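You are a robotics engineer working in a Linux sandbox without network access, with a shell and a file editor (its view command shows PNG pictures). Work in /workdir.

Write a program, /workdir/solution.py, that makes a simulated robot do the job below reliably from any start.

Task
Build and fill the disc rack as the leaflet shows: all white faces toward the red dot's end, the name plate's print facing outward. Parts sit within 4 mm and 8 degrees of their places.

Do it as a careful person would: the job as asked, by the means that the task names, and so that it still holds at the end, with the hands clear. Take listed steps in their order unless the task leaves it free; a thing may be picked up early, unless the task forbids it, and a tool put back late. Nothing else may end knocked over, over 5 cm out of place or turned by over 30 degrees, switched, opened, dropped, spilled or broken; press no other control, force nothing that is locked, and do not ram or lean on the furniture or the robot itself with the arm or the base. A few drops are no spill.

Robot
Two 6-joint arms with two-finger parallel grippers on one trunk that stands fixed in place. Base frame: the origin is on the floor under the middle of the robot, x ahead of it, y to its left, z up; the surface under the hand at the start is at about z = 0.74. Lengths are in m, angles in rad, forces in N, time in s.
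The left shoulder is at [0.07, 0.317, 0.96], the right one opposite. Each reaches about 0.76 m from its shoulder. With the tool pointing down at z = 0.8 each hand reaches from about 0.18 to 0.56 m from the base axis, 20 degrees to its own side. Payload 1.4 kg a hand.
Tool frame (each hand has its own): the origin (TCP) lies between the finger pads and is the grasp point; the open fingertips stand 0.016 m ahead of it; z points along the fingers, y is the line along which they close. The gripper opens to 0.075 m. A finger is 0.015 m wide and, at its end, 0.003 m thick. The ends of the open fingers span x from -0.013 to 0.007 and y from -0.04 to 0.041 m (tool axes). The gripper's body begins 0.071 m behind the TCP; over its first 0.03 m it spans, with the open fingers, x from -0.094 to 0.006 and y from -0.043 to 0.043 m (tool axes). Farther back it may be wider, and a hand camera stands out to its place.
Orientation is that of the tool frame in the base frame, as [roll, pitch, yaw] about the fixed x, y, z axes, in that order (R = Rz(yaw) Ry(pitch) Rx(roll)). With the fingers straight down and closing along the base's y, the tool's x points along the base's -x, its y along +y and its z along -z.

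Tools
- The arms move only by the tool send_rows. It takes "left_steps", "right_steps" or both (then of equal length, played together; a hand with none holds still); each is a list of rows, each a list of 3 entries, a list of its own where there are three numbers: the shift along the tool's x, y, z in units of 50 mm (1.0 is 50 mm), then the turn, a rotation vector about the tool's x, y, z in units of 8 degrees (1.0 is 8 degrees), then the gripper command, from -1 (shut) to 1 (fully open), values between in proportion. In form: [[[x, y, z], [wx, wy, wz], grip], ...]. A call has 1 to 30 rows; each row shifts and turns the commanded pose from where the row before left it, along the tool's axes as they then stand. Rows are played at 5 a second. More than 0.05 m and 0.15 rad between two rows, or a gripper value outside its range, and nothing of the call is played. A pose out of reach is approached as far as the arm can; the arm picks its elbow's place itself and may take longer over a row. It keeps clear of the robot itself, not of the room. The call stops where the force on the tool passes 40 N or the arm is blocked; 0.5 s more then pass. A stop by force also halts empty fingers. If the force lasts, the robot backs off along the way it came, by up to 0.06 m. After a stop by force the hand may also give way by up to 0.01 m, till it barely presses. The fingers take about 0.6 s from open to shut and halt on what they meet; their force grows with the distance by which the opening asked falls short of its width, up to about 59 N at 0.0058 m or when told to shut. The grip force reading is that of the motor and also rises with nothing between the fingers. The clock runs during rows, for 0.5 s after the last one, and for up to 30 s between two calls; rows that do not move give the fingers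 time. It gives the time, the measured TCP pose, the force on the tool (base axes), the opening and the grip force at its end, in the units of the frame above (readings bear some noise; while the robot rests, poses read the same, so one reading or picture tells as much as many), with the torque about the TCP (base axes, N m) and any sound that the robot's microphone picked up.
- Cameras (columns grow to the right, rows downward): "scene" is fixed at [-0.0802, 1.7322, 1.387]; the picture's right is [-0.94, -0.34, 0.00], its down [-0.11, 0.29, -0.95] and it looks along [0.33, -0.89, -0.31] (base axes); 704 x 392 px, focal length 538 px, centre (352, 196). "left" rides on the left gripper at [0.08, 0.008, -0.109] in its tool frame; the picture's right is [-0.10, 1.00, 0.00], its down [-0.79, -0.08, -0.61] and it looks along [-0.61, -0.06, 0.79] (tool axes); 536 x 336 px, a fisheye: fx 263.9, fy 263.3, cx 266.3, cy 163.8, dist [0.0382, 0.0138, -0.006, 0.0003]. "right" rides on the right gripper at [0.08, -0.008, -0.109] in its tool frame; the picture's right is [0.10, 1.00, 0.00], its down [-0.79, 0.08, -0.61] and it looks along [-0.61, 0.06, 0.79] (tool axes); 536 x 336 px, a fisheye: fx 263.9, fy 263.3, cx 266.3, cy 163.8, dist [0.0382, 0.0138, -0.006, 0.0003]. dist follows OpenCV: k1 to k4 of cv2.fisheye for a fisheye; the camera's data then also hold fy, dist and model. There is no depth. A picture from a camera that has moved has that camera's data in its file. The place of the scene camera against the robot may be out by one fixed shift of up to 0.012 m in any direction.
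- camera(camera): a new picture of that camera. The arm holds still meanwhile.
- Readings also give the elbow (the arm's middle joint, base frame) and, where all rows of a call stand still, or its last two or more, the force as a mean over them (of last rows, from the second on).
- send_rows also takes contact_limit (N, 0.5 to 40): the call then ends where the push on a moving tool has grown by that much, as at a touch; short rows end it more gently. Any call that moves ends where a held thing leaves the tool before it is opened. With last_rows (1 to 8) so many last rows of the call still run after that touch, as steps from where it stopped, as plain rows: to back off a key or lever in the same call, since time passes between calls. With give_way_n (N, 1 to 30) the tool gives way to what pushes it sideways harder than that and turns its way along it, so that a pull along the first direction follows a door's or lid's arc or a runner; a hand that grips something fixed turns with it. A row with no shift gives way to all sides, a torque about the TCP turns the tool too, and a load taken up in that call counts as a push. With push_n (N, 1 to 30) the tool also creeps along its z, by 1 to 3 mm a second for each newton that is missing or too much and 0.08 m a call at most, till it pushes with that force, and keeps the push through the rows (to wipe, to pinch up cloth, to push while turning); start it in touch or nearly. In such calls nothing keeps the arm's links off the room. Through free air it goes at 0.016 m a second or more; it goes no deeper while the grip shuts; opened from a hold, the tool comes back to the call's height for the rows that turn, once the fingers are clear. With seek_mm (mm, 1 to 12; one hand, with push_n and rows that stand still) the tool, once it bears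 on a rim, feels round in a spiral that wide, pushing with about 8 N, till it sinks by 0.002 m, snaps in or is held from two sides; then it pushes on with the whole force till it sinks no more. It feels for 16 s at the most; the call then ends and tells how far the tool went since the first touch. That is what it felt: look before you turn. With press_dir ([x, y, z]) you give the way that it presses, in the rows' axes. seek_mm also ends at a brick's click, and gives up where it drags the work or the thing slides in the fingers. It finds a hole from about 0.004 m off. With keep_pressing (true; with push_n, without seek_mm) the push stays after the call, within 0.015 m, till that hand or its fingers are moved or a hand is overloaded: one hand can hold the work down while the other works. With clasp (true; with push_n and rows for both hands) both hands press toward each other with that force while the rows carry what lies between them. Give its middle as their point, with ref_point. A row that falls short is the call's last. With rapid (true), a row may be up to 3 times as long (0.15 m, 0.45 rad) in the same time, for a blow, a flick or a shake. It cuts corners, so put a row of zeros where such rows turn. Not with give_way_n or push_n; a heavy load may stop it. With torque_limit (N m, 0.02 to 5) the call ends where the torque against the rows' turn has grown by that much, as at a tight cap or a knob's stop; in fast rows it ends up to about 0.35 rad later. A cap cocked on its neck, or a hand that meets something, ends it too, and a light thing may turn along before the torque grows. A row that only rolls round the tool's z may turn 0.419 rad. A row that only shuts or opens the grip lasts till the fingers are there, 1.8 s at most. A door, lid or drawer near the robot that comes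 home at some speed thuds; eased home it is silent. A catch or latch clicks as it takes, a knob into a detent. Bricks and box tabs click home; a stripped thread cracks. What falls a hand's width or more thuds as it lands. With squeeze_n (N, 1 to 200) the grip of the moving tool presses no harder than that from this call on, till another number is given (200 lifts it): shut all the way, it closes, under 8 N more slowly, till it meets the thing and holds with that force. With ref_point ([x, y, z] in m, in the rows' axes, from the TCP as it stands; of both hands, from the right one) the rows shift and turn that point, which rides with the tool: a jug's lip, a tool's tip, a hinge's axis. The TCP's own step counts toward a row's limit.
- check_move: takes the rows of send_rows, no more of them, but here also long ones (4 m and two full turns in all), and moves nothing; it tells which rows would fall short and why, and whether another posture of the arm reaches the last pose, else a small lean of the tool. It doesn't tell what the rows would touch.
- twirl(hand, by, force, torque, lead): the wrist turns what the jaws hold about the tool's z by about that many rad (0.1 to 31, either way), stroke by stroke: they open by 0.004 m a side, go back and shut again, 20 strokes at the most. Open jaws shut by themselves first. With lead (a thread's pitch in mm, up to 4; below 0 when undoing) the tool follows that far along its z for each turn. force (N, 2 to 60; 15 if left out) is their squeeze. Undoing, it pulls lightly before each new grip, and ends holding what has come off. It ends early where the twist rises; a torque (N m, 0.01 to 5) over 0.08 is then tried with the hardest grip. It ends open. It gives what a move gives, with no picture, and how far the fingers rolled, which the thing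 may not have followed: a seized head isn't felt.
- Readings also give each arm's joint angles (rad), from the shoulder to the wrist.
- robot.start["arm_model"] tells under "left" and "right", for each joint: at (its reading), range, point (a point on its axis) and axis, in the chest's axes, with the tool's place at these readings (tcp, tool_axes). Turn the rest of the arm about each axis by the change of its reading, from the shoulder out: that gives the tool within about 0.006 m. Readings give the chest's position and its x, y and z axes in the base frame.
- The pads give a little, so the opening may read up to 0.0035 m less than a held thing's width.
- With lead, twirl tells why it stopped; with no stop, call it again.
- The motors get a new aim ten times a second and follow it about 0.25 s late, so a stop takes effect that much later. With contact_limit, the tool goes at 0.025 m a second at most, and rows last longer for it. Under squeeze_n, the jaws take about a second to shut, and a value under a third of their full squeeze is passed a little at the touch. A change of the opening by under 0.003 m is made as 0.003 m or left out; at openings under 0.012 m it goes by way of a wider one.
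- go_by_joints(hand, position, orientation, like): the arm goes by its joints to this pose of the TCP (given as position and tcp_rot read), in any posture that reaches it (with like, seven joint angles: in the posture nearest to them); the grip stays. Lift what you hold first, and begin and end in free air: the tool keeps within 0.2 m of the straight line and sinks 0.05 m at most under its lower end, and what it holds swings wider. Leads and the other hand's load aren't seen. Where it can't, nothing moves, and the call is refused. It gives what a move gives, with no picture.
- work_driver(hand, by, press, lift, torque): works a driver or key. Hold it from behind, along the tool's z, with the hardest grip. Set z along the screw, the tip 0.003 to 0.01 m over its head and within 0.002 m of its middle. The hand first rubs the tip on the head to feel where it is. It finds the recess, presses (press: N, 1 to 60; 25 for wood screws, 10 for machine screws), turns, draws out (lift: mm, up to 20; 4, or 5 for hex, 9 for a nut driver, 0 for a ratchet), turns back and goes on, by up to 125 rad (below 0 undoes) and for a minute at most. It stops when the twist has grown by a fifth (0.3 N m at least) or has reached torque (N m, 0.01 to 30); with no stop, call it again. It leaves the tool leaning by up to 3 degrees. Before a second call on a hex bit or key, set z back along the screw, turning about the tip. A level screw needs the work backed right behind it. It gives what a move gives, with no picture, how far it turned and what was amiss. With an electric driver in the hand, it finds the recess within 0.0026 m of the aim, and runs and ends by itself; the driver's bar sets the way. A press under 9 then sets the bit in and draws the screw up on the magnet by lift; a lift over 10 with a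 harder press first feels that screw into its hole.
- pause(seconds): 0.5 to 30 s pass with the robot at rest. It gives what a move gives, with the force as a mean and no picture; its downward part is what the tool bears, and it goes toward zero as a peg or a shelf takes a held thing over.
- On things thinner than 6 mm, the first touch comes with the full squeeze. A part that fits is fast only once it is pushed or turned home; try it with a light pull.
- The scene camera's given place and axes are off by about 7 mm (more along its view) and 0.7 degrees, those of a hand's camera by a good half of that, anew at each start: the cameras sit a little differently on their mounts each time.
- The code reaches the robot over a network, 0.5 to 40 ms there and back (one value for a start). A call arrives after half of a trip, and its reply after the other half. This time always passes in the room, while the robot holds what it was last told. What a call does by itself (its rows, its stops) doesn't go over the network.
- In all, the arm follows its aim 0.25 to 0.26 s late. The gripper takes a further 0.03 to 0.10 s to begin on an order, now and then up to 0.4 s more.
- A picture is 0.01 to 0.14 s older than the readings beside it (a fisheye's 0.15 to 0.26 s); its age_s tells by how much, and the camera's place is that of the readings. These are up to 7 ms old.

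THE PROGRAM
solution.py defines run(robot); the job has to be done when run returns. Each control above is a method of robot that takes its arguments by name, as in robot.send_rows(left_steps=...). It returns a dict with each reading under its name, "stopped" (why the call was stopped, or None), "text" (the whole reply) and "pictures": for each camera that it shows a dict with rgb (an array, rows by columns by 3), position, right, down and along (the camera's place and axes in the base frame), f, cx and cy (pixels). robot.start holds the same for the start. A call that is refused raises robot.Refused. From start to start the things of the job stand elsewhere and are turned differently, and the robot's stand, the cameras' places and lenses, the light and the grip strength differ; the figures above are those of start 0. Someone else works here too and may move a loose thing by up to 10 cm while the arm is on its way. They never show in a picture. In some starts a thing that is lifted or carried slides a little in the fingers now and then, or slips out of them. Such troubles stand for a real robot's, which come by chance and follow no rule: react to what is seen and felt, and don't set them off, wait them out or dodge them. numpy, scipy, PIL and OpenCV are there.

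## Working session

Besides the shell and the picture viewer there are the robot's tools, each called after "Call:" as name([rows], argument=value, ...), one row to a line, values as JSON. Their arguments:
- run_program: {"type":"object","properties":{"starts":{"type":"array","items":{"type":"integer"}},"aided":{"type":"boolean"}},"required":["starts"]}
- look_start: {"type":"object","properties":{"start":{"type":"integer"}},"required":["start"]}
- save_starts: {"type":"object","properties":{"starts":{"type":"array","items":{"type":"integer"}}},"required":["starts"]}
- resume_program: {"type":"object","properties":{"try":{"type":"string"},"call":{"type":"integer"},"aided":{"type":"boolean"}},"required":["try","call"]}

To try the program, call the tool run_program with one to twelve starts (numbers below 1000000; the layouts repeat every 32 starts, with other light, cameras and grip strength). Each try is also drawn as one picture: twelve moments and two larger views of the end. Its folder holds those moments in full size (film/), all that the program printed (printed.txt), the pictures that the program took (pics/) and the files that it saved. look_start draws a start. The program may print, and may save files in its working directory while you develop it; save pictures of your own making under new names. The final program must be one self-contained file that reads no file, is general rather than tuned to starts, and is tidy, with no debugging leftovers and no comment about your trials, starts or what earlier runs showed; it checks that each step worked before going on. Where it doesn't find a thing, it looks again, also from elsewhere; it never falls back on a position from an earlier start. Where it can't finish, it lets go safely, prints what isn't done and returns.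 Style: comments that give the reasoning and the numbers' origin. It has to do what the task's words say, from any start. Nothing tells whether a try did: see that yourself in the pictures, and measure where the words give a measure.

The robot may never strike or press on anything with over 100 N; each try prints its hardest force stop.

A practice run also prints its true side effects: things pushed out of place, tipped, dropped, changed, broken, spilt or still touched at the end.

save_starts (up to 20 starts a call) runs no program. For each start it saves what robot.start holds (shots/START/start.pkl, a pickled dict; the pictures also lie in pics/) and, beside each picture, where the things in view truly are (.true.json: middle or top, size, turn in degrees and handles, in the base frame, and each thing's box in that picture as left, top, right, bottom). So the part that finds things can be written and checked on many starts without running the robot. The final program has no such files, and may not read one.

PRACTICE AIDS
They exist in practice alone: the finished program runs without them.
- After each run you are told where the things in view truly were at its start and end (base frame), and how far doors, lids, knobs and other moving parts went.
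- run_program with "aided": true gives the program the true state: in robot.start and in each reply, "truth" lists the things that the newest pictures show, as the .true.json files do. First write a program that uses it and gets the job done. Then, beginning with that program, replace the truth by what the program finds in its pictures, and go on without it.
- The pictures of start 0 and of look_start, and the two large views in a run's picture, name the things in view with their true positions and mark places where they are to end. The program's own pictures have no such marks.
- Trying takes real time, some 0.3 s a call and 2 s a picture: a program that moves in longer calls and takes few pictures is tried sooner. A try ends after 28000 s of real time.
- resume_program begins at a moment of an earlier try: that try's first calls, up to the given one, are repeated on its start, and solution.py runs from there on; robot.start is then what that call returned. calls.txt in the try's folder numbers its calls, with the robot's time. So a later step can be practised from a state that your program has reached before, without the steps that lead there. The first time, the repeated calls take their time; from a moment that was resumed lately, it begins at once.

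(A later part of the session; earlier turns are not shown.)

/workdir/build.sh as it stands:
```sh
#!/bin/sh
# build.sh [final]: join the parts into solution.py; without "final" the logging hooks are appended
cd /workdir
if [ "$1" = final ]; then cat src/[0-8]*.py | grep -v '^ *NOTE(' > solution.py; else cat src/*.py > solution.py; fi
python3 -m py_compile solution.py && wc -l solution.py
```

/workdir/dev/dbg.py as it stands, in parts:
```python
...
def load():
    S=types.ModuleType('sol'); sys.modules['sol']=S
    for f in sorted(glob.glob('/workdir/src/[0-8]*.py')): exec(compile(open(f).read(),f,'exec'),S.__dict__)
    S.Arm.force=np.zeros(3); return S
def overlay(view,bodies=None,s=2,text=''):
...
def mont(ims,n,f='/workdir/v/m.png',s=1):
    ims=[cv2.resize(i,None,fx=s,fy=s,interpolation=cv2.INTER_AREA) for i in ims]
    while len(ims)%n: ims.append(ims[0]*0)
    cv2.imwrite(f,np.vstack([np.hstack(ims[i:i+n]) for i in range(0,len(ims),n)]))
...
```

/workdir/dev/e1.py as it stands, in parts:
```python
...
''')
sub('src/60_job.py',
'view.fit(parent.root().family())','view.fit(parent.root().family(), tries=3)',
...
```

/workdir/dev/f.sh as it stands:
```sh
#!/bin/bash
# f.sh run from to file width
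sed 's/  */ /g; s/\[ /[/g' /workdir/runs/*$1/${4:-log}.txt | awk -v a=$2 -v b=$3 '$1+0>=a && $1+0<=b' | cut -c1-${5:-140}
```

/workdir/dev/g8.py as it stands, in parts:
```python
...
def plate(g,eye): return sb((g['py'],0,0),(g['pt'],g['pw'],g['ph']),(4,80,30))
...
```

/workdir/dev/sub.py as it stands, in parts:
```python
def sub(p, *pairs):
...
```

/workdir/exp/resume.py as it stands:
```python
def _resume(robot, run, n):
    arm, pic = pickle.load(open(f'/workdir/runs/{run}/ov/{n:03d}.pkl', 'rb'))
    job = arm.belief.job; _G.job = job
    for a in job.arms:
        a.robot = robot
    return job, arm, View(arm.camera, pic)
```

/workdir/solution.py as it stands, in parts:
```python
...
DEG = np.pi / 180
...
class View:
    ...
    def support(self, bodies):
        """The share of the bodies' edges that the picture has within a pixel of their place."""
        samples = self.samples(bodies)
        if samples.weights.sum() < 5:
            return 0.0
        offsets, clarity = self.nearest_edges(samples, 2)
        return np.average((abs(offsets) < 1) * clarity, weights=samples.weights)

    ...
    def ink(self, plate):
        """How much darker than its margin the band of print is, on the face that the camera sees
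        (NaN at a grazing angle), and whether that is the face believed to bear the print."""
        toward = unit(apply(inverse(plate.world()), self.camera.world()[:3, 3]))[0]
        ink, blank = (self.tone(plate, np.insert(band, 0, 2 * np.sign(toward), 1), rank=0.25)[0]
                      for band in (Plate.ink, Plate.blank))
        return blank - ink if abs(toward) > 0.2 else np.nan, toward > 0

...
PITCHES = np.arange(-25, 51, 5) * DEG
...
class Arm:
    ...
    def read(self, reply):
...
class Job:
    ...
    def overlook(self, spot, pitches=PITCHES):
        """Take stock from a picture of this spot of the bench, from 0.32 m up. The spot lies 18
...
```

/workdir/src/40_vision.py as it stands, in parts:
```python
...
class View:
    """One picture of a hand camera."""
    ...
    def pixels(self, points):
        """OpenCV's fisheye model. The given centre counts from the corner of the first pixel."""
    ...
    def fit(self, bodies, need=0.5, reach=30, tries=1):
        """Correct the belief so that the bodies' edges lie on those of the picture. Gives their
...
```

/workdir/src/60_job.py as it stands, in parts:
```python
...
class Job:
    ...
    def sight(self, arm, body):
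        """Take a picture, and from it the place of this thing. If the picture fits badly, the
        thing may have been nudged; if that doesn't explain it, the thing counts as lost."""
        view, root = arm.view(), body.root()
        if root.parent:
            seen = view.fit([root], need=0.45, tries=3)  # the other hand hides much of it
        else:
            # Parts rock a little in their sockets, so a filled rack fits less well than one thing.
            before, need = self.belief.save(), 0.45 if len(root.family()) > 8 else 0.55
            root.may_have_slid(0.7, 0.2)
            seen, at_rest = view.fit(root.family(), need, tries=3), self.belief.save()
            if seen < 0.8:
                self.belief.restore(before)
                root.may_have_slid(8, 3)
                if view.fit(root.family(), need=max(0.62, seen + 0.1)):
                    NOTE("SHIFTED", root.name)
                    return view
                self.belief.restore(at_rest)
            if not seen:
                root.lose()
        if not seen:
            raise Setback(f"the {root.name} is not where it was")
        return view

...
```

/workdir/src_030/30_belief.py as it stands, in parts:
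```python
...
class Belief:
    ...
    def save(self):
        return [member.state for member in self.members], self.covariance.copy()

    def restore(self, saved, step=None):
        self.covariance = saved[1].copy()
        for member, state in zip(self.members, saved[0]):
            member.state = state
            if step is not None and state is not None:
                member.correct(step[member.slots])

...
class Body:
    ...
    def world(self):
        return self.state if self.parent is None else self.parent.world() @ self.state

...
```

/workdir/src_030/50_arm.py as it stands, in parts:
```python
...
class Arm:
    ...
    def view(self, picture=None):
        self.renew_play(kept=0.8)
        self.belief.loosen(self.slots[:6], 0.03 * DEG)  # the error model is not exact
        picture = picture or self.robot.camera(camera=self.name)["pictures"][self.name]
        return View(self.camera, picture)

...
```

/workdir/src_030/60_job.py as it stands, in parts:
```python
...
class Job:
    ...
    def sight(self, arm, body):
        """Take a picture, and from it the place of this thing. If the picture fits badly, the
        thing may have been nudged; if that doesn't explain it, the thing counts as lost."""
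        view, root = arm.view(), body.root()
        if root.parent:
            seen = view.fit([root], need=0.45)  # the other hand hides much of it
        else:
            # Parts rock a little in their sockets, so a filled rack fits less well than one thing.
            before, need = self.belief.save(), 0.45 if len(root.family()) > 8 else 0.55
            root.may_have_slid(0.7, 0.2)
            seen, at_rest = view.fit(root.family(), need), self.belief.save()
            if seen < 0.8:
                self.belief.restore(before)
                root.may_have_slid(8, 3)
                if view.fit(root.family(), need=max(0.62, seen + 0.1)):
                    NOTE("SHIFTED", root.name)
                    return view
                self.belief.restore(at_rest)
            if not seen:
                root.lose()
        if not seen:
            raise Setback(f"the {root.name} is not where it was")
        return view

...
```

```bash
cd /workdir/dev; bash f.sh 030_start225 0 45 log 160; cat > h3.py <<'E'
from dbg import *
S=load(); from sol import *
ims=[]
for d,n,k in (('029_start200',197,7),('030_start241',136,7)):
    a1,pic=pickle.load(open(f'/workdir/runs/{d}/ov/{n:03d}.pkl','rb')); job=a1.belief.job; v=View(a1.camera,pic); b=job.discs[k-1]; s0=job.belief.save()
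    for t in (1,3):
        job.belief.restore(s0); r=v.fit([b],need=.1,tries=t); c=(v.pixels(b.world()[:3,3])*5).astype(int); im=np.pad(overlay(v,[b],s=5),((400,400),(400,400),(0,0))); ims.append(im[c[1]+100:c[1]+700,c[0]+100:c[0]+700])
for n in (5,6): ims.append(cv2.resize(cv2.imread(f'/workdir/runs/030_start225/ov/{n:03d}.jpg'),(600,600)))
mont(ims,2)
E
python3 h3.py; grep " p13[5-9] " ../runs/030_start241/log.txt | cut -c1-150
```

```text
5s c4 p3 stock 5 discs lost lef:0.95 rig:0.93 lef:0.98 pli:0.87 pli:0.99 pli:0.71 pli:0.70 hol:0.00 hol:0.00 hol:0.00 hol:0.78 hol:0.00 hol:0.00 hol:0.00 hol:0.
17s c8 p4 stock 2 discs lost rig:0.92 pli:0.85 pli:0.87 hol:0.82 rai:0.77 rai:0.77 rai:0.77 rai:0.00 dis:0.00 dis:0.94 dis:1.00 dis:0.73 dis:0.86 dis:0.62 dis:0
24s c11 p5 stock 0 discs lost rig:0.97 pli:0.86 pli:0.00 hol:0.00 rai:0.65 dis:1.00 dis:0.00 dis:0.94 dis:0.92 dis:0.00 dis:0.97 dis:1.00 dis:1.00 dis:0.85 dis:
24s c11 p5 RELAY rail left 0.48 
536s c404 p135 aim disc no. 7 [ 1.2 -0.4  0.7  0.2  0.1  0.3] dis:0.73
538s c407 p136 aim disc no. 7 [ 1.1 -0.4  0.8  0.2  0.2  0.3] dis:0.59
551s c414 p137 aim rail [ 1.   0.5  0.4  0.1 -0.1 -0.1] pli:0.74 pli:0.00 dis:0.92
554s c417 p138 aim rail [-0.4 -0.5 -3.7  0.3 -0.2  0.2] pli:0.75 pli:0.00 dis:0.81
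558s c420 p139 aim rail [-0.6 -0.3  0.6 -0.3 -0.1 -0.2] pli:0.75 pli:0.00 dis:0.82
```

View /workdir/v/m.png

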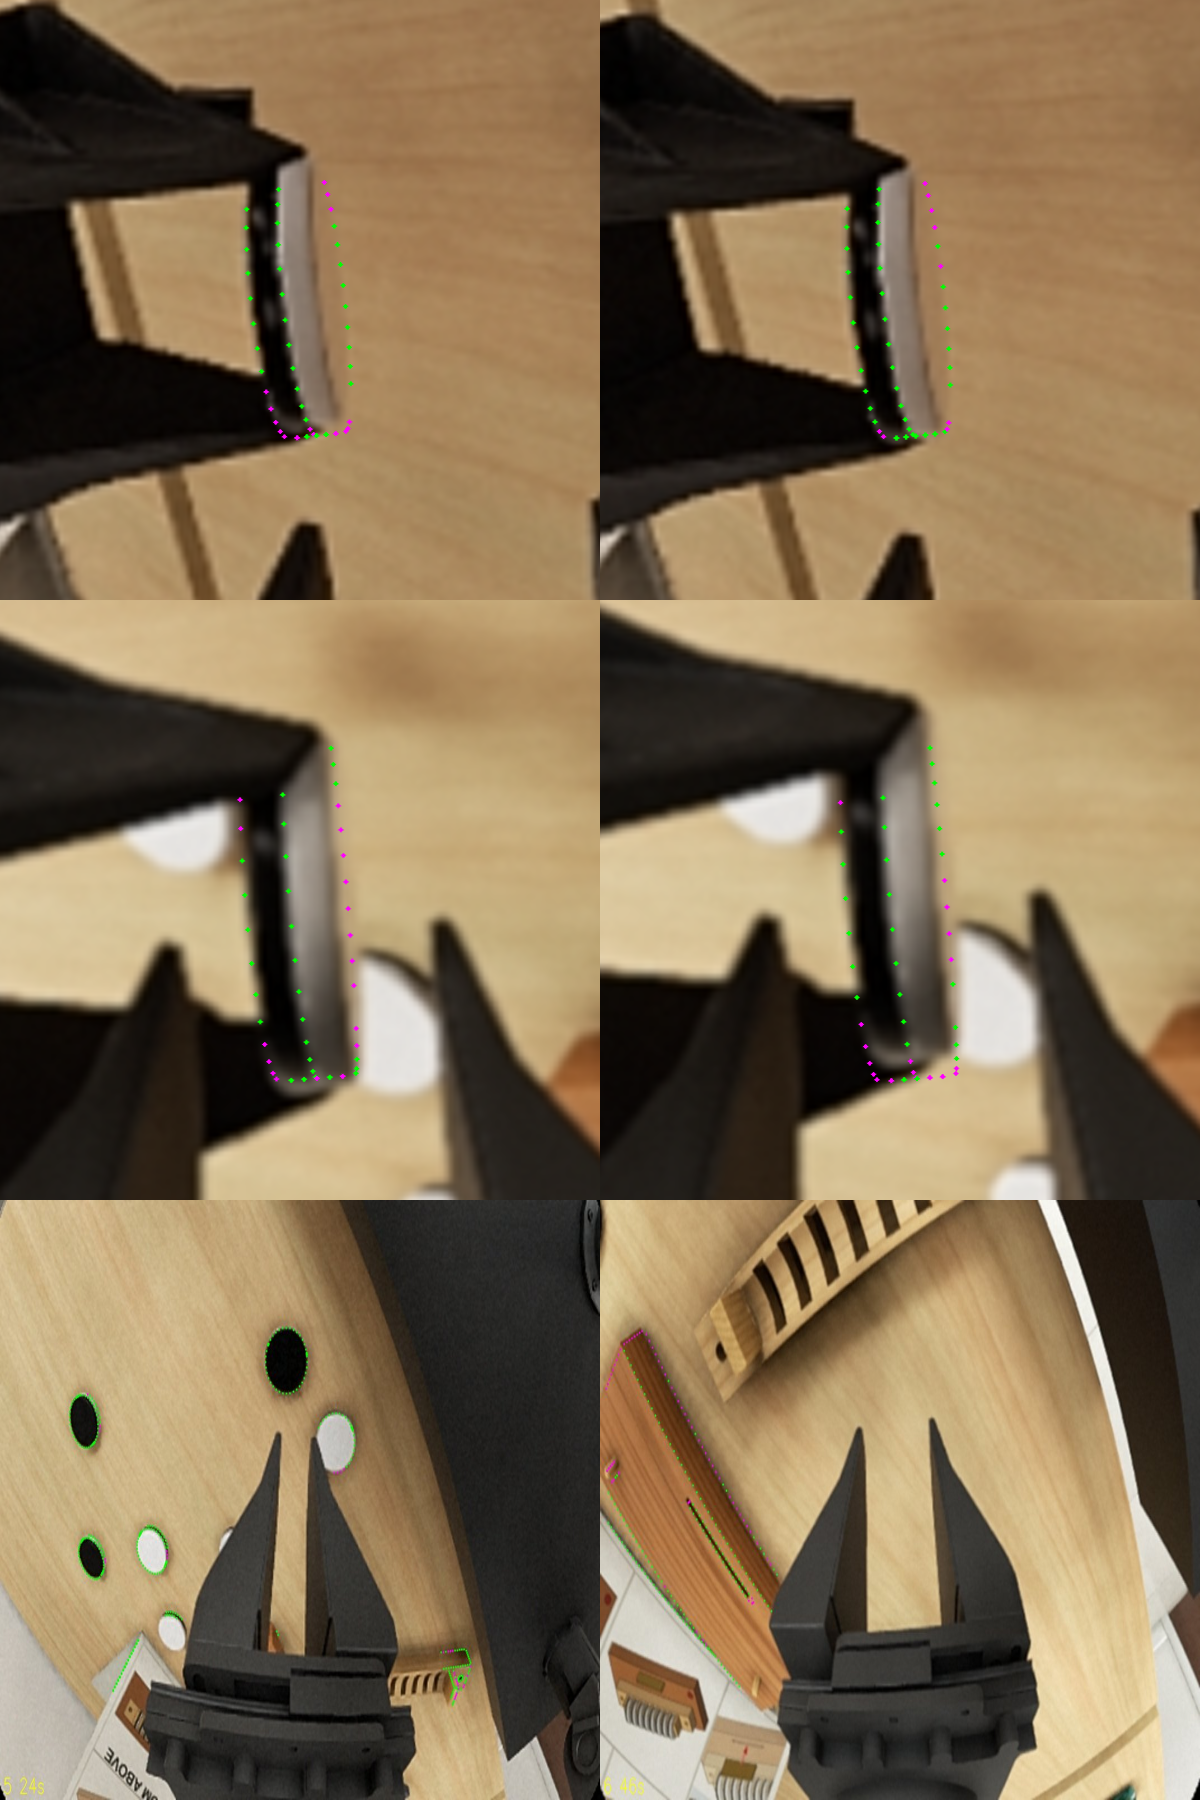

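```bash
cd /workdir/dev; python3 - <<'E'
from sub import sub
sub('src/60_job.py','seen = view.fit([root], need=0.45, tries=3)  #','seen = view.fit([root], need=0.45)  #')
E
cd ..; ./build.sh; awk 'length>100' src/[0-8]*.py | grep -v NOTE; df -h . | tail -1
```

```text
2024 solution.py
/dev/vda        252G   30G   52G  37% /
```

Call:
run_program(starts=[273,259,263,265,268,270,271,272])

```text
start 273: the program ran to its end; ended at 961 s after 740 calls; force stops 0; side effects: none; picture: runs/031_start273/film.png
truly, at the start (base frame, m): rack plinth middle [0.458, 0.109, 0.761], turned -75.0 degrees; rack rail middle [0.296, 0.402, 0.764], turned 75.0 degrees; divider middle [0.445, 0.451, 0.767], turned -99.0 degrees; divider middle [0.44, 0.415, 0.767], turned -99.0 degrees; divider middle [0.434, 0.38, 0.767], turned -99.0 degrees; divider middle [0.429, 0.344, 0.767], turned -99.0 degrees; divider middle [0.511, 0.441, 0.767], turned -99.0 degrees; divider middle [0.505, 0.405, 0.767], turned -99.0 degrees; divider middle [0.5, 0.37, 0.767], turned -99.0 degrees; name plate middle [0.556, 0.379, 0.761], turned -99.0 degrees; show disc middle [0.199, -0.059, 0.745], turned 95.0 degrees; show disc middle [0.371, -0.147, 0.745], turned -76.0 degrees; show disc middle [0.213, -0.193, 0.745], turned -143.0 degrees; show disc middle [0.442, -0.099, 0.745], turned -91.0 degrees; show disc middle [0.463, -0.178, 0.745], turned -68.0 degrees; show disc middle [0.333, -0.308, 0.745], turned 98.0 degrees
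truly, at the end (base frame, m): rack plinth middle [0.458, 0.109, 0.761], turned -75.0 degrees; rack rail middle [0.475, 0.113, 0.792], turned 105.0 degrees; divider middle [0.46, 0.169, 0.795], turned -75.0 degrees; divider middle [0.466, 0.151, 0.795], turned -75.0 degrees; divider middle [0.47, 0.132, 0.795], turned -75.0 degrees; divider middle [0.475, 0.113, 0.795], turned -75.0 degrees; divider middle [0.48, 0.094, 0.795], turned -75.0 degrees; divider middle [0.49, 0.057, 0.795], turned -75.0 degrees; name plate middle [0.418, 0.099, 0.774], turned -75.0 degrees; show disc middle [0.457, 0.179, 0.809], turned -165.0 degrees; show disc middle [0.468, 0.142, 0.809], turned -165.0 degrees; show disc middle [0.463, 0.161, 0.809], turned -165.0 degrees; show disc middle [0.473, 0.122, 0.809], turned -165.0 degrees; show disc middle [0.482, 0.085, 0.809], turned -165.0 degrees; show disc middle [0.477, 0.103, 0.809], turned -165.0 degrees; show disc middle [0.487, 0.066, 0.809], turned -165.0 degrees
robot 961s, real 1268s, cpu 163s, 240 pictures

start 259: the program ran to its end; ended at 980 s after 755 calls; force stops 0; side effects: none; picture: runs/031_start259/film.png
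truly, at the start (base frame, m): rack plinth middle [0.566, 0.237, 0.761], turned -101.0 degrees; rack rail middle [0.346, 0.27, 0.764], turned -66.0 degrees; divider middle [0.357, 0.556, 0.767], turned -96.0 degrees; divider middle [0.353, 0.52, 0.767], turned -96.0 degrees; divider middle [0.349, 0.485, 0.767], turned -96.0 degrees; divider middle [0.345, 0.449, 0.767], turned -96.0 degrees; divider middle [0.422, 0.549, 0.767], turned -96.0 degrees; divider middle [0.418, 0.513, 0.767], turned -96.0 degrees; divider middle [0.414, 0.477, 0.767], turned -96.0 degrees; name plate middle [0.47, 0.489, 0.761], turned -96.0 degrees; show disc middle [0.289, 0.062, 0.745], turned 155.0 degrees; show disc middle [0.392, 0.073, 0.745], turned -84.0 degrees; show disc middle [0.284, -0.109, 0.745], turned 81.0 degrees; show disc middle [0.467, 0.02, 0.745], turned -92.0 degrees; show disc middle [0.494, -0.053, 0.745], turned -110.0 degrees; show disc middle [0.391, -0.235, 0.745], turned -93.0 degrees
truly, at the end (base frame, m): rack plinth middle [0.536, 0.242, 0.761], turned -101.0 degrees; rack rail middle [0.553, 0.239, 0.792], turned -101.0 degrees; divider middle [0.549, 0.22, 0.795], turned -101.0 degrees; divider middle [0.545, 0.2, 0.795], turned -101.0 degrees; divider middle [0.542, 0.181, 0.795], turned -101.0 degrees; name plate middle [0.494, 0.251, 0.774], turned -101.0 degrees; show disc middle [0.566, 0.306, 0.809], turned 169.0 degrees; show disc middle [0.558, 0.267, 0.809], turned 169.0 degrees; show disc middle [0.562, 0.286, 0.809], turned 169.0 degrees; show disc middle [0.551, 0.229, 0.809], turned 169.0 degrees; show disc middle [0.548, 0.21, 0.809], turned 169.0 degrees; show disc middle [0.555, 0.249, 0.809], turned -11.0 degrees; show disc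 middle [0.544, 0.191, 0.809], turned 169.0 degrees; show disc middle [0.54, 0.172, 0.809], turned -11.0 degrees; slotted block middle [0.403, 0.497, 0.748], turned -96.0 degrees
Trying again, as the hand stays 4 mm off its aim at the rail.
robot 980s, real 1324s, cpu 185s, 246 pictures

start 263: the program ran to its end; ended at 787 s after 603 calls; force stops 0; side effects: none; picture: runs/031_start263/film.png
truly, at the start (base frame, m): rack plinth middle [0.505, 0.232, 0.761], turned 93.0 degrees; rack rail middle [0.327, 0.296, 0.764], turned 134.0 degrees; divider middle [0.466, 0.547, 0.767], turned -77.0 degrees; divider middle [0.475, 0.512, 0.767], turned -77.0 degrees; divider middle [0.483, 0.477, 0.767], turned -77.0 degrees; divider middle [0.491, 0.442, 0.767], turned -77.0 degrees; divider middle [0.531, 0.562, 0.767], turned -77.0 degrees; divider middle [0.539, 0.527, 0.767], turned -77.0 degrees; divider middle [0.547, 0.492, 0.767], turned -77.0 degrees; name plate middle [0.596, 0.522, 0.761], turned -77.0 degrees; show disc middle [0.625, -0.232, 0.745], turned 48.0 degrees; show disc middle [0.405, -0.016, 0.745], turned -114.0 degrees; show disc middle [0.376, 0.078, 0.745], turned -58.0 degrees; show disc middle [0.524, 0.036, 0.745], turned -77.0 degrees; show disc middle [0.39, -0.109, 0.745], turned -87.0 degrees; show disc middle [0.311, -0.115, 0.745], turned -62.0 degrees
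truly, at the end (base frame, m): rack plinth middle [0.505, 0.232, 0.761], turned 93.0 degrees; rack rail middle [0.487, 0.231, 0.792], turned 93.0 degrees; divider middle [0.489, 0.173, 0.795], turned -88.0 degrees; divider middle [0.489, 0.192, 0.795], turned -87.0 degrees; divider middle [0.487, 0.212, 0.795], turned -87.0 degrees; divider middle [0.487, 0.231, 0.795], turned -87.0 degrees; name plate middle [0.547, 0.234, 0.774], turned 93.0 degrees; show disc middle [0.484, 0.298, 0.809], turned 3.0 degrees; show disc middle [0.487, 0.221, 0.809], turned 3.0 degrees; show disc middle [0.489, 0.182, 0.809], turned -177.0 degrees; show disc middle [0.485, 0.259, 0.809], turned 2.0 degrees; show disc middle [0.487, 0.202, 0.809], turned 3.0 degrees; show disc middle [0.49, 0.162, 0.809], turned -177.0 degrees; show disc middle [0.484, 0.279, 0.809], turned 3.0 degrees; show disc middle [0.485, 0.241, 0.809], turned -178.0 degrees; slotted block middle [0.531, 0.506, 0.748], turned -77.0 degrees
robot 787s, real 1046s, cpu 124s, 199 pictures

start 265: the program ran to its end; ended at 865 s after 652 calls; force stops 0; side effects: none; picture: runs/031_start265/film.png
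truly, at the start (base frame, m): rack plinth middle [0.422, 0.23, 0.761], turned -91.0 degrees; rack rail middle [0.222, 0.202, 0.764], turned -121.0 degrees; divider middle [0.324, 0.534, 0.767], turned -72.0 degrees; divider middle [0.336, 0.5, 0.767], turned -72.0 degrees; divider middle [0.347, 0.465, 0.767], turned -72.0 degrees; divider middle [0.358, 0.431, 0.767], turned -72.0 degrees; divider middle [0.387, 0.554, 0.767], turned -72.0 degrees; divider middle [0.398, 0.52, 0.767], turned -72.0 degrees; divider middle [0.41, 0.486, 0.767], turned -72.0 degrees; name plate middle [0.455, 0.52, 0.761], turned -72.0 degrees; show disc middle [0.254, -0.019, 0.745], turned -20.0 degrees; show disc middle [0.18, -0.032, 0.745], turned -102.0 degrees; show disc middle [0.369, -0.186, 0.745], turned -22.0 degrees; show disc middle [0.401, 0.021, 0.745], turned -70.0 degrees; show disc middle [0.343, -0.096, 0.745], turned -70.0 degrees; show disc middle [0.24, -0.159, 0.745], turned -92.0 degrees
truly, at the end (base frame, m): rack plinth middle [0.422, 0.23, 0.761], turned -91.0 degrees; rack rail middle [0.439, 0.23, 0.792], turned 89.0 degrees; divider middle [0.44, 0.289, 0.795], turned -91.0 degrees; divider middle [0.439, 0.23, 0.795], turned -91.0 degrees; divider middle [0.439, 0.211, 0.795], turned -91.0 degrees; divider middle [0.439, 0.191, 0.795], turned -91.0 degrees; divider middle [0.438, 0.172, 0.795], turned -91.0 degrees; name plate middle [0.38, 0.231, 0.774], turned -91.0 degrees; show disc middle [0.439, 0.279, 0.809], turned -1.0 degrees; show disc middle [0.441, 0.298, 0.809], turned -1.0 degrees; show disc middle [0.439, 0.201, 0.809], turned -1.0 degrees; show disc middle [0.439, 0.221, 0.809], turned 179.0 degrees; show disc middle [0.44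, 0.24, 0.809], turned 179.0 degrees; show disc middle [0.44, 0.259, 0.809], turned -1.0 degrees; show disc middle [0.439, 0.182, 0.809], turned 179.0 degrees; show disc middle [0.437, 0.162, 0.809], turned 179.0 degrees
Trying again, as no free place is known for the rail.
robot 865s, real 1115s, cpu 151s, 212 pictures

start 268: the program ran to its end; ended at 868 s after 686 calls; force stops 0; side effects: none; picture: runs/031_start268/film.png
truly, at the start (base frame, m): rack plinth middle [0.48, 0.303, 0.761], turned 80.0 degrees; rack rail middle [0.308, 0.323, 0.764], turned 111.0 degrees; divider middle [0.287, 0.611, 0.767], turned -72.0 degrees; divider middle [0.298, 0.577, 0.767], turned -72.0 degrees; divider middle [0.309, 0.543, 0.767], turned -72.0 degrees; divider middle [0.321, 0.509, 0.767], turned -72.0 degrees; divider middle [0.35, 0.632, 0.767], turned -72.0 degrees; divider middle [0.361, 0.598, 0.767], turned -72.0 degrees; divider middle [0.372, 0.563, 0.767], turned -72.0 degrees; name plate middle [0.418, 0.597, 0.761], turned -72.0 degrees; show disc middle [0.298, 0.103, 0.745], turned 24.0 degrees; show disc middle [0.304, 0.023, 0.745], turned -116.0 degrees; show disc middle [0.22, 0.025, 0.745], turned 149.0 degrees; show disc middle [0.422, 0.101, 0.745], turned -117.0 degrees; show disc middle [0.449, 0.014, 0.745], turned -95.0 degrees; show disc middle [0.639, 0.001, 0.745], turned -42.0 degrees
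truly, at the end (base frame, m): rack plinth middle [0.48, 0.303, 0.761], turned 80.0 degrees; rack rail middle [0.462, 0.306, 0.792], turned 80.0 degrees; divider middle [0.462, 0.306, 0.795], turned -100.0 degrees; divider middle [0.466, 0.325, 0.795], turned -100.0 degrees; divider middle [0.469, 0.344, 0.795], turned -100.0 degrees; divider middle [0.472, 0.364, 0.795], turned -100.0 degrees; name plate middle [0.522, 0.295, 0.774], turned 80.0 degrees; show disc middle [0.457, 0.277, 0.809], turned 170.0 degrees; show disc middle [0.454, 0.257, 0.809], turned -10.0 degrees; show disc middle [0.45, 0.238, 0.809], turned 170.0 degrees; show disc middle [0.464, 0.315, 0.809], turned -10.0 degrees; show disc middle [0.467, 0.335, 0.809], turned -9.0 degrees; show disc middle [0.474, 0.374, 0.809], turned 170.0 degrees; show disc middle [0.471, 0.354, 0.809], turned -10.0 degrees; show disc middle [0.461, 0.296, 0.809], turned 170.0 degrees; slotted block middle [0.354, 0.576, 0.748], turned -72.0 degrees
robot 868s, real 1109s, cpu 132s, 227 pictures

start 270: the program ran to its end; ended at 887 s after 690 calls; force stops 0; side effects: none; picture: runs/031_start270/film.png
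truly, at the start (base frame, m): rack plinth middle [0.508, 0.211, 0.761], turned -107.0 degrees; rack rail middle [0.298, 0.272, 0.764], turned -107.0 degrees; divider middle [0.357, 0.576, 0.767], turned -72.0 degrees; divider middle [0.368, 0.542, 0.767], turned -72.0 degrees; divider middle [0.379, 0.507, 0.767], turned -72.0 degrees; divider middle [0.39, 0.473, 0.767], turned -72.0 degrees; divider middle [0.42, 0.596, 0.767], turned -72.0 degrees; divider middle [0.431, 0.562, 0.767], turned -72.0 degrees; divider middle [0.442, 0.528, 0.767], turned -72.0 degrees; name plate middle [0.488, 0.562, 0.761], turned -72.0 degrees; show disc middle [0.542, -0.117, 0.745], turned 65.0 degrees; show disc middle [0.34, 0.011, 0.745], turned -73.0 degrees; show disc middle [0.354, -0.209, 0.745], turned -52.0 degrees; show disc middle [0.421, 0.017, 0.745], turned -91.0 degrees; show disc middle [0.36, -0.088, 0.745], turned -63.0 degrees; show disc middle [0.313, 0.085, 0.745], turned -137.0 degrees
truly, at the end (base frame, m): rack plinth middle [0.508, 0.211, 0.761], turned -107.0 degrees; rack rail middle [0.525, 0.205, 0.792], turned -107.0 degrees; divider middle [0.542, 0.261, 0.795], turned -107.0 degrees; divider middle [0.537, 0.242, 0.795], turned -107.0 degrees; divider middle [0.531, 0.224, 0.795], turned -107.0 degrees; name plate middle [0.468, 0.223, 0.774], turned -107.0 degrees; show disc middle [0.511, 0.159, 0.809], turned 163.0 degrees; show disc middle [0.539, 0.252, 0.809], turned 162.0 degrees; show disc middle [0.527, 0.215, 0.809], turned -17.0 degrees; show disc middle [0.522, 0.196, 0.809], turned 163.0 degrees; show disc middle [0.534, 0.234, 0.809], turned 163.0 degrees; show disc middle [0.546, 0.271, 0.809], turned 163.0 degrees; show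 disc middle [0.505, 0.139, 0.809], turned 163.0 degrees; show disc middle [0.516, 0.177, 0.809], turned -17.0 degrees; slotted block middle [0.424, 0.541, 0.748], turned -72.0 degrees
Trying again, as the disc no. 5 does not show in its place.
robot 887s, real 1147s, cpu 156s, 227 pictures

start 271: the program ran to its end; ended at 846 s after 659 calls; force stops 0; side effects: none; picture: runs/031_start271/film.png
truly, at the start (base frame, m): rack plinth middle [0.52, 0.16, 0.761], turned -94.0 degrees; rack rail middle [0.317, 0.266, 0.764], turned -129.0 degrees; divider middle [0.487, 0.488, 0.767], turned -105.0 degrees; divider middle [0.477, 0.453, 0.767], turned -105.0 degrees; divider middle [0.468, 0.419, 0.767], turned -105.0 degrees; divider middle [0.458, 0.384, 0.767], turned -105.0 degrees; divider middle [0.55, 0.471, 0.767], turned -105.0 degrees; divider middle [0.541, 0.436, 0.767], turned -105.0 degrees; divider middle [0.531, 0.401, 0.767], turned -105.0 degrees; name plate middle [0.588, 0.404, 0.761], turned -105.0 degrees; show disc middle [0.411, -0.092, 0.745], turned -164.0 degrees; show disc middle [0.288, -0.067, 0.745], turned -67.0 degrees; show disc middle [0.4, -0.302, 0.745], turned -9.0 degrees; show disc middle [0.503, -0.037, 0.745], turned -100.0 degrees; show disc middle [0.43, -0.192, 0.745], turned -60.0 degrees; show disc middle [0.516, -0.256, 0.745], turned 26.0 degrees
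truly, at the end (base frame, m): rack plinth middle [0.52, 0.16, 0.761], turned -94.0 degrees; rack rail middle [0.538, 0.158, 0.792], turned -94.0 degrees; divider middle [0.542, 0.216, 0.795], turned -94.0 degrees; divider middle [0.54, 0.197, 0.795], turned -94.0 degrees; divider middle [0.539, 0.178, 0.795], turned -94.0 degrees; divider middle [0.538, 0.158, 0.795], turned -94.0 degrees; divider middle [0.537, 0.139, 0.795], turned -94.0 degrees; name plate middle [0.479, 0.163, 0.774], turned -94.0 degrees; show disc middle [0.541, 0.207, 0.809], turned -4.0 degrees; show disc middle [0.542, 0.227, 0.809], turned 176.0 degrees; show disc middle [0.539, 0.169, 0.809], turned 176.0 degrees; show disc middle [0.537, 0.149, 0.809], turned 176.0 degrees; show disc middle [0.54, 0.188, 0.809], turned 176.0 degrees; show disc middle [0.534, 0.11, 0.809], turned 176.0 degrees; show disc middle [0.535, 0.129, 0.809], turned 176.0 degrees; show disc middle [0.533, 0.09, 0.809], turned -4.0 degrees
robot 846s, real 1117s, cpu 139s, 220 pictures

start 272: the program ran to its end; ended at 906 s after 696 calls; force stops 0; side effects: none; picture: runs/031_start272/film.png
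truly, at the start (base frame, m): rack plinth middle [0.493, 0.187, 0.761], turned -104.0 degrees; rack rail middle [0.295, 0.197, 0.764], turned 118.0 degrees; divider middle [0.323, 0.502, 0.767], turned -79.0 degrees; divider middle [0.33, 0.467, 0.767], turned -79.0 degrees; divider middle [0.337, 0.432, 0.767], turned -79.0 degrees; divider middle [0.343, 0.396, 0.767], turned -79.0 degrees; divider middle [0.388, 0.515, 0.767], turned -79.0 degrees; divider middle [0.395, 0.479, 0.767], turned -79.0 degrees; divider middle [0.401, 0.444, 0.767], turned -79.0 degrees; name plate middle [0.451, 0.472, 0.761], turned -79.0 degrees; show disc middle [0.465, -0.233, 0.745], turned -78.0 degrees; show disc middle [0.391, -0.113, 0.745], turned -84.0 degrees; show disc middle [0.299, -0.212, 0.745], turned 0.0 degrees; show disc middle [0.491, -0.012, 0.745], turned -106.0 degrees; show disc middle [0.536, -0.125, 0.745], turned -89.0 degrees; show disc middle [0.275, 0.005, 0.745], turned -35.0 degrees
truly, at the end (base frame, m): rack plinth middle [0.493, 0.187, 0.761], turned -104.0 degrees; rack rail middle [0.51, 0.183, 0.792], turned 76.0 degrees; divider middle [0.509, 0.183, 0.795], turned -104.0 degrees; divider middle [0.505, 0.164, 0.795], turned -104.0 degrees; divider middle [0.5, 0.145, 0.795], turned -104.0 degrees; divider middle [0.496, 0.126, 0.795], turned -104.0 degrees; name plate middle [0.452, 0.197, 0.774], turned -104.0 degrees; show disc middle [0.503, 0.155, 0.809], turned -14.0 degrees; show disc middle [0.512, 0.192, 0.809], turned 166.0 degrees; show disc middle [0.516, 0.211, 0.809], turned -14.0 degrees; show disc middle [0.506, 0.174, 0.809], turned 166.0 degrees; show disc middle [0.498, 0.136, 0.809], turned 166.0 degrees; show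 disc middle [0.526, 0.25, 0.809], turned -14.0 degrees; show disc middle [0.493, 0.117, 0.809], turned 166.0 degrees; show disc middle [0.521, 0.229, 0.809], turned 166.0 degrees; slotted block middle [0.385, 0.459, 0.748], turned -79.0 degrees
Trying again, as no free place is known for the rail.
robot 906s, real 1168s, cpu 153s, 230 pictures
```

```bash
cd /workdir/dev; ls ../runs | tail -8; grep -n "SETBACK" ../runs/031_start270/log.txt ../runs/031_start259/log.txt | cut -c1-200; grep -B6 -A5 "SETBACK" ../runs/031_start270/log.txt | cut -c1-200
```

```text
031_start259
031_start263
031_start265
031_start268
031_start270
031_start271
031_start272
031_start273
../runs/031_start270/log.txt:158:536s c432 p147 SETBACK the disc no. 5 does not show in its place 
../runs/031_start259/log.txt:47:195s c131 p44 SETBACK the hand stays 4 mm off its aim at the rail 
510s c414 p142 aim disc no. 5 [-0.7  0.3 -0.2 -0.2 -0.1  0.2] dis:0.86
523s c421 p143 aim rail [-0.2 -0.3  0.4 -0.3 -0.2 -0.2] pli:0.78 pli:0.00 dis:0.77
527s c424 p144 aim rail [-0.3  0.  -0.9  0.4  0.1  0.5] pli:0.78 pli:0.00 dis:0.80
530s c426 p145 A disc no. 5 [-0.77  1.16 -7.87] [ 0.03 -0.44  0.56] [ 0.1 -0.1  2. ] pli:0.79 dis:0.84
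532s c428 p146 C disc no. 5 [ -0.78  -0.56 -28.45] [ 0.01 -0.46  0.12] [-6.3  0.9  2. ] pli:0.82 dis:0.70
536s c432 p147 SEATED disc no. 5 0.3 True pli:0.77 pli:0.00
536s c432 p147 SETBACK the disc no. 5 does not show in its place 
541s c436 p148 stock 0 discs lost lef:0.96 pli:0.82 pli:0.85 hol:0.71 dis:0.65 dis:0.69 dis:0.75 dis:0.88 dis:0.00 dis:0.94 dis:0.96 dis:0.93 dis:0.00 dis:0.00 dis:0.00 dis:0.00 dis:0.00
541s c436 p148 PLAN disc no. 8 right 0.11 left 0.22 12 0 
550s c440 p149 aim disc no. 8 [-0.7  1.5 -1.4 -0.2 -0.1  0. ] dis:0.91
551s c442 p150 aim disc no. 8 [-1.2  0.3  1.7  0.2 -0.1  0.2] dis:0.84
553s c444 p151 aim disc no. 8 [ 1.  -0.3 -0.4  0.3  0.3  0.3] dis:0.83
```

View /workdir/runs/031_start270/film.png

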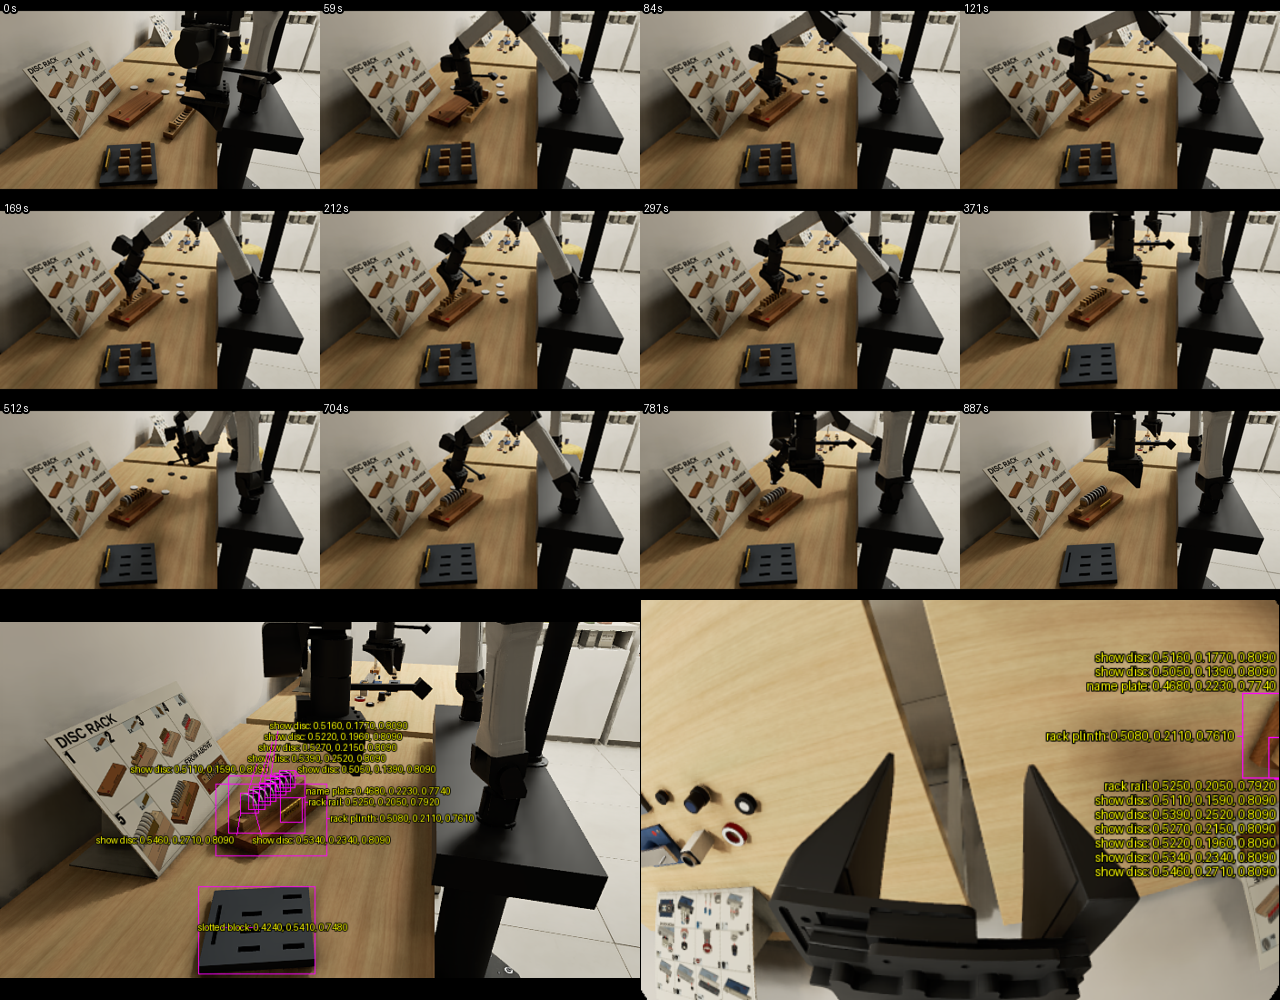

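```bash
cd /workdir/dev; ls ../runs/031_start270 ../runs/031_start270/film; ls ../runs/031_start270/pics | tail -6; ls ../runs/031_start270/pics | wc -l; cat > fin.py <<'E'
import sys,glob,cv2,numpy as np
from dbg import mont
ims=[]
for d in sorted(glob.glob(f'/workdir/runs/{sys.argv[1]}*')):
    p=sorted(glob.glob(d+'/pics/*.png')+glob.glob(d+'/pics/*.jpg'))[-int(sys.argv[2]) if len(sys.argv)>2 else -1]
    im=cv2.resize(cv2.imread(p),(804,504),interpolation=cv2.INTER_CUBIC); cv2.putText(im,d[14:]+' '+p.split('/')[-1],(5,495),0,.7,(0,255,255),2); ims.append(im)
mont(ims,3)
E
python3 fin.py 031
```

```text
../runs/031_start270:
calls.txt
film
film.png
log.txt
moves.txt
ov
pics
printed.txt
solution.py

../runs/031_start270/film:
00_0s.png
01_59s.png
02_84s.png
03_121s.png
04_169s.png
05_212s.png
06_297s.png
07_371s.png
08_512s.png
09_704s.png
10_781s.png
11_887s.png
735_left.json
735_left.png
737_left.json
737_left.png
741_left.json
741_left.png
456
```

View /workdir/v/m.png

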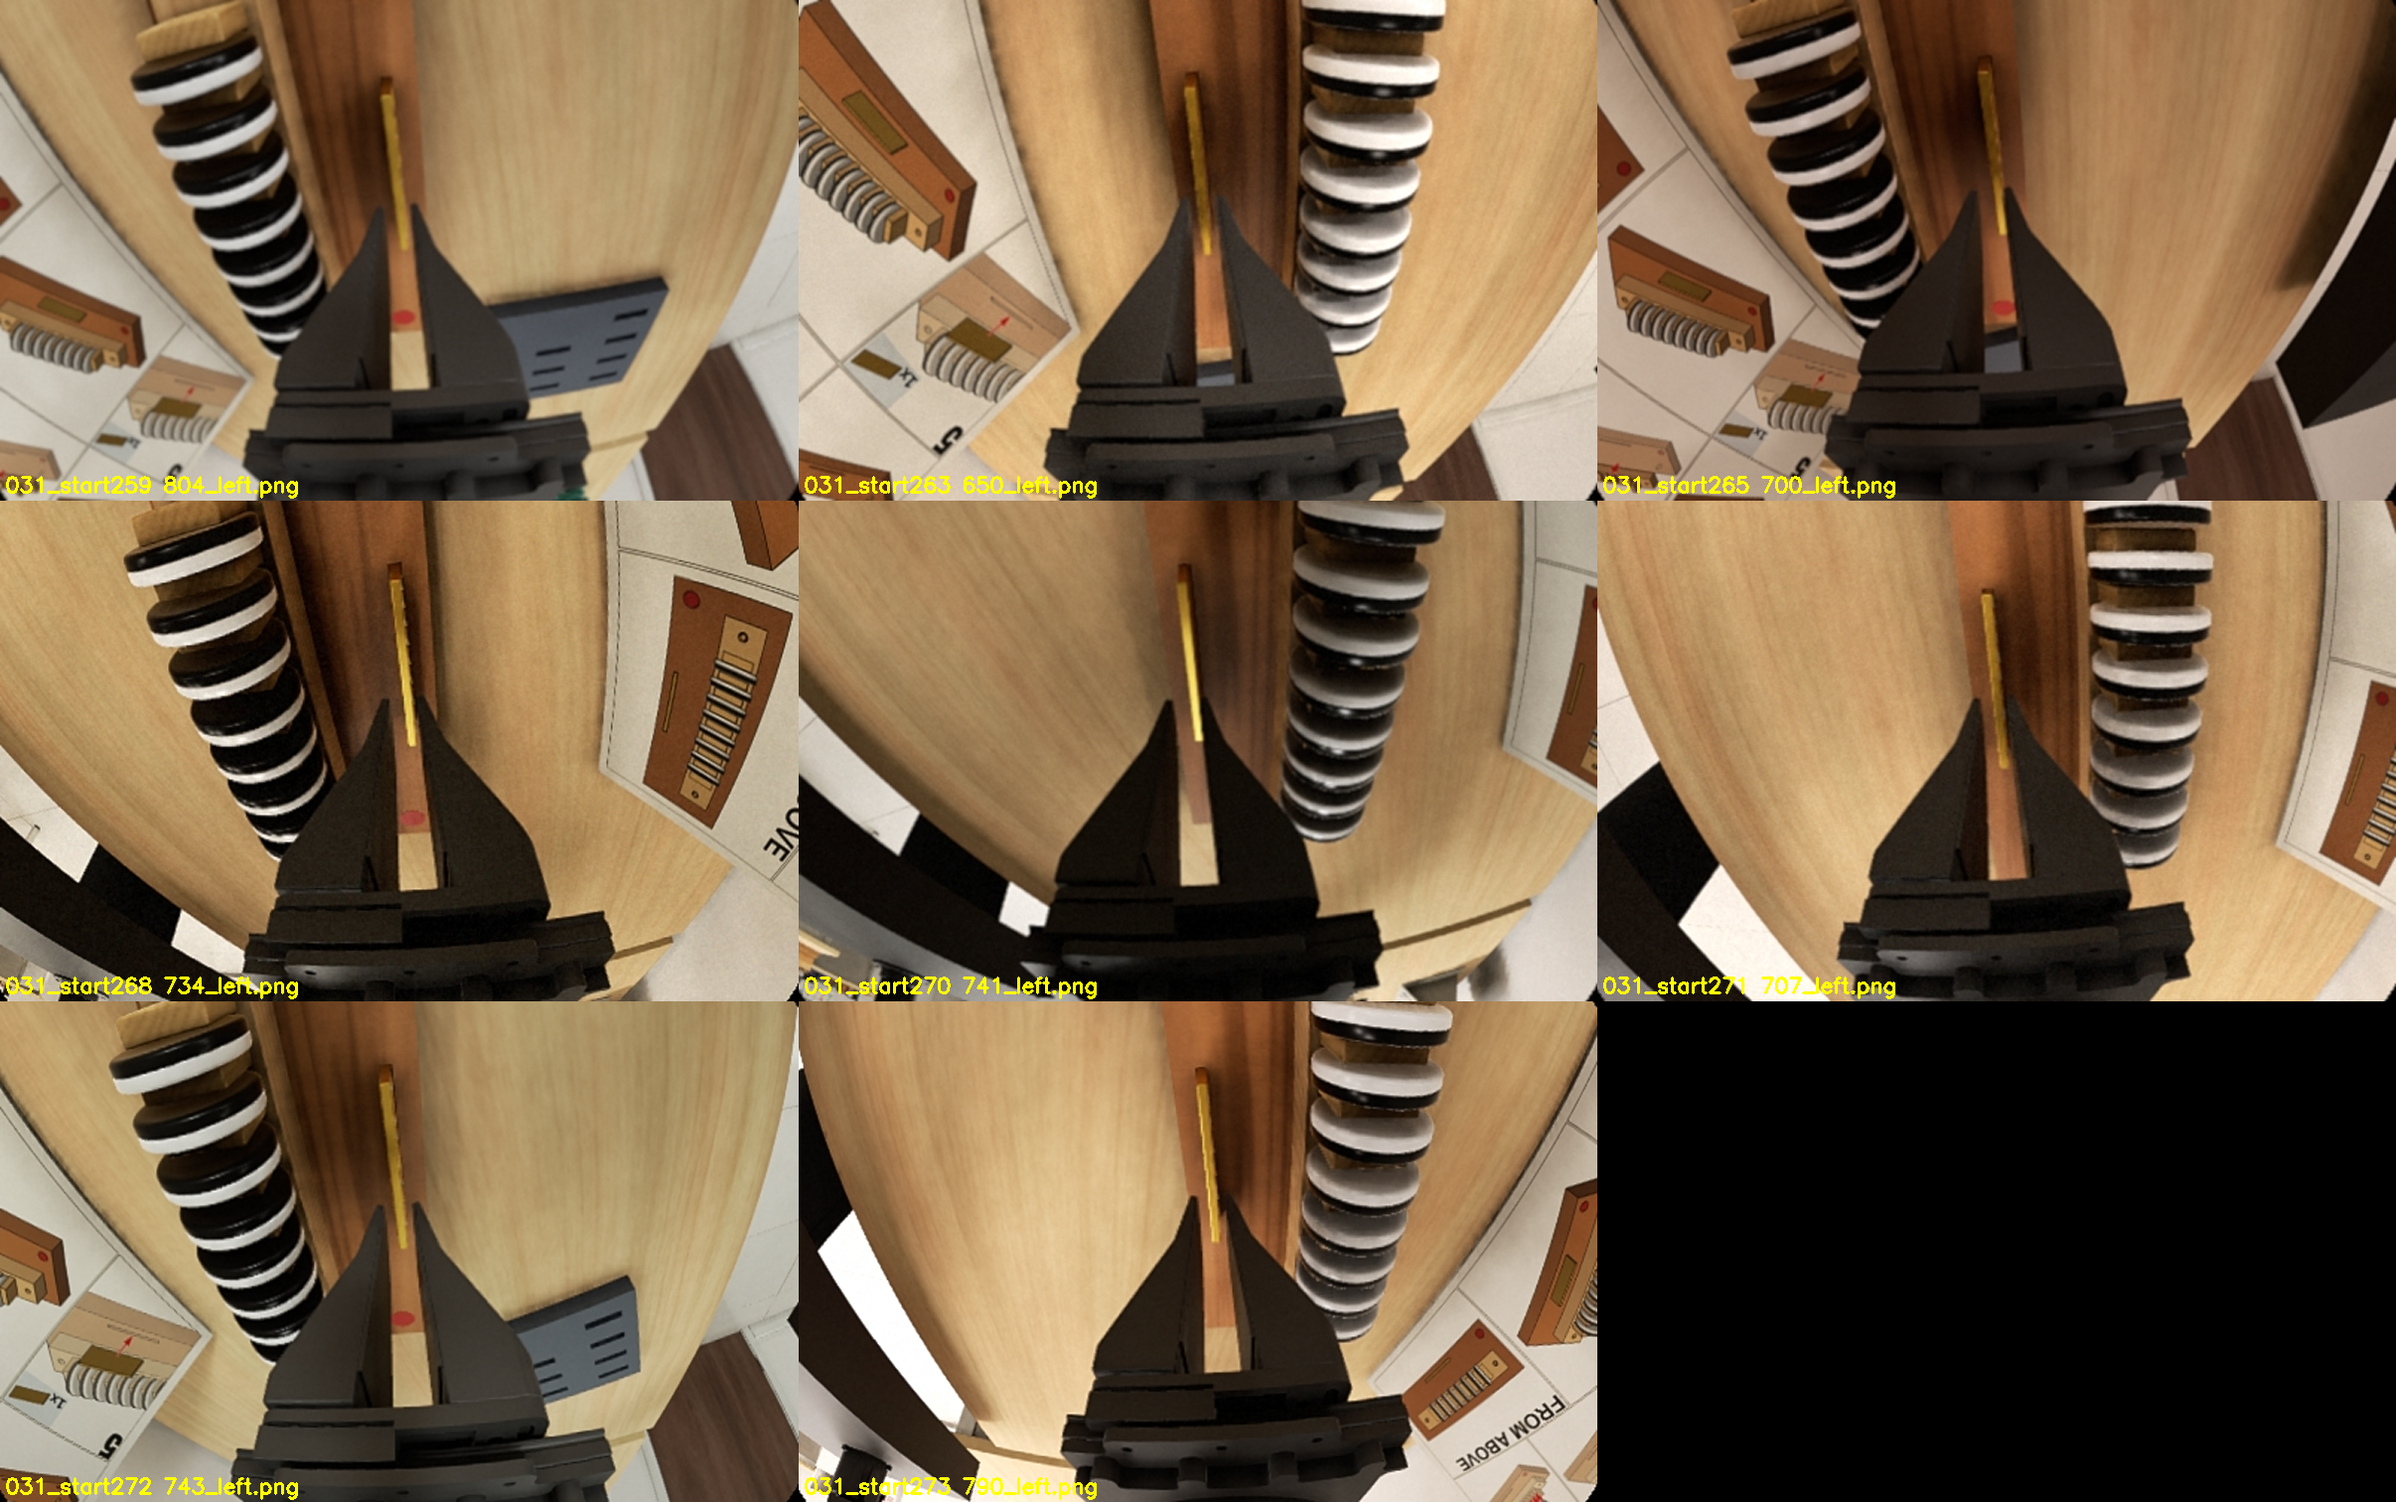

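```bash
cd /workdir; cat exp/resume.py; tail -5 runs/031_start273/calls.txt | cut -c1-160; tail -2 runs/031_start273/log.txt | cut -c1-100
```

```text
def _resume(robot, run, n):
    arm, pic = pickle.load(open(f'/workdir/runs/{run}/ov/{n:03d}.pkl', 'rb'))
    job = arm.belief.job; _G.job = job
    for a in job.arms:
        a.robot = robot
    return job, arm, View(arm.camera, pic)
736 955.1 s send_rows
737 955.8 s send_rows
738 955.8 s camera
739 957.7 s send_rows
740 960.9 s send_rows
952s c734 p239 C name plate [ 0.49 -0.06 -9.49] [ 0.04 -0.32  0.08] [-4.6  3.1  0.3] pli:0.76 nam:0.
956s c738 p240 SEATED name plate 0.98 True pli:0.80 pli:0.00
```

```bash
cd /workdir; ./build.sh; cat exp/resume.py >> solution.py; cat >> solution.py <<'E'
def _run(robot):
    job, arm, view = _resume(robot, '031_start273', 240)
    for a in job.arms: a.read(robot.start)
    spot = job.plate.world()[:2, 3]
    v = job.overlook(spot, PITCHES[PITCHES > 12 * DEG]); print(v.ink(job.plate), [round(v.support([p]), 2) for p in [job.rail, *job.dividers, *job.discs, job.plate]])
    v = job.overlook(spot + (0.08, 0), PITCHES[PITCHES > 25 * DEG]); print(v.ink(job.plate))
E
```

```text
2024 solution.py
```

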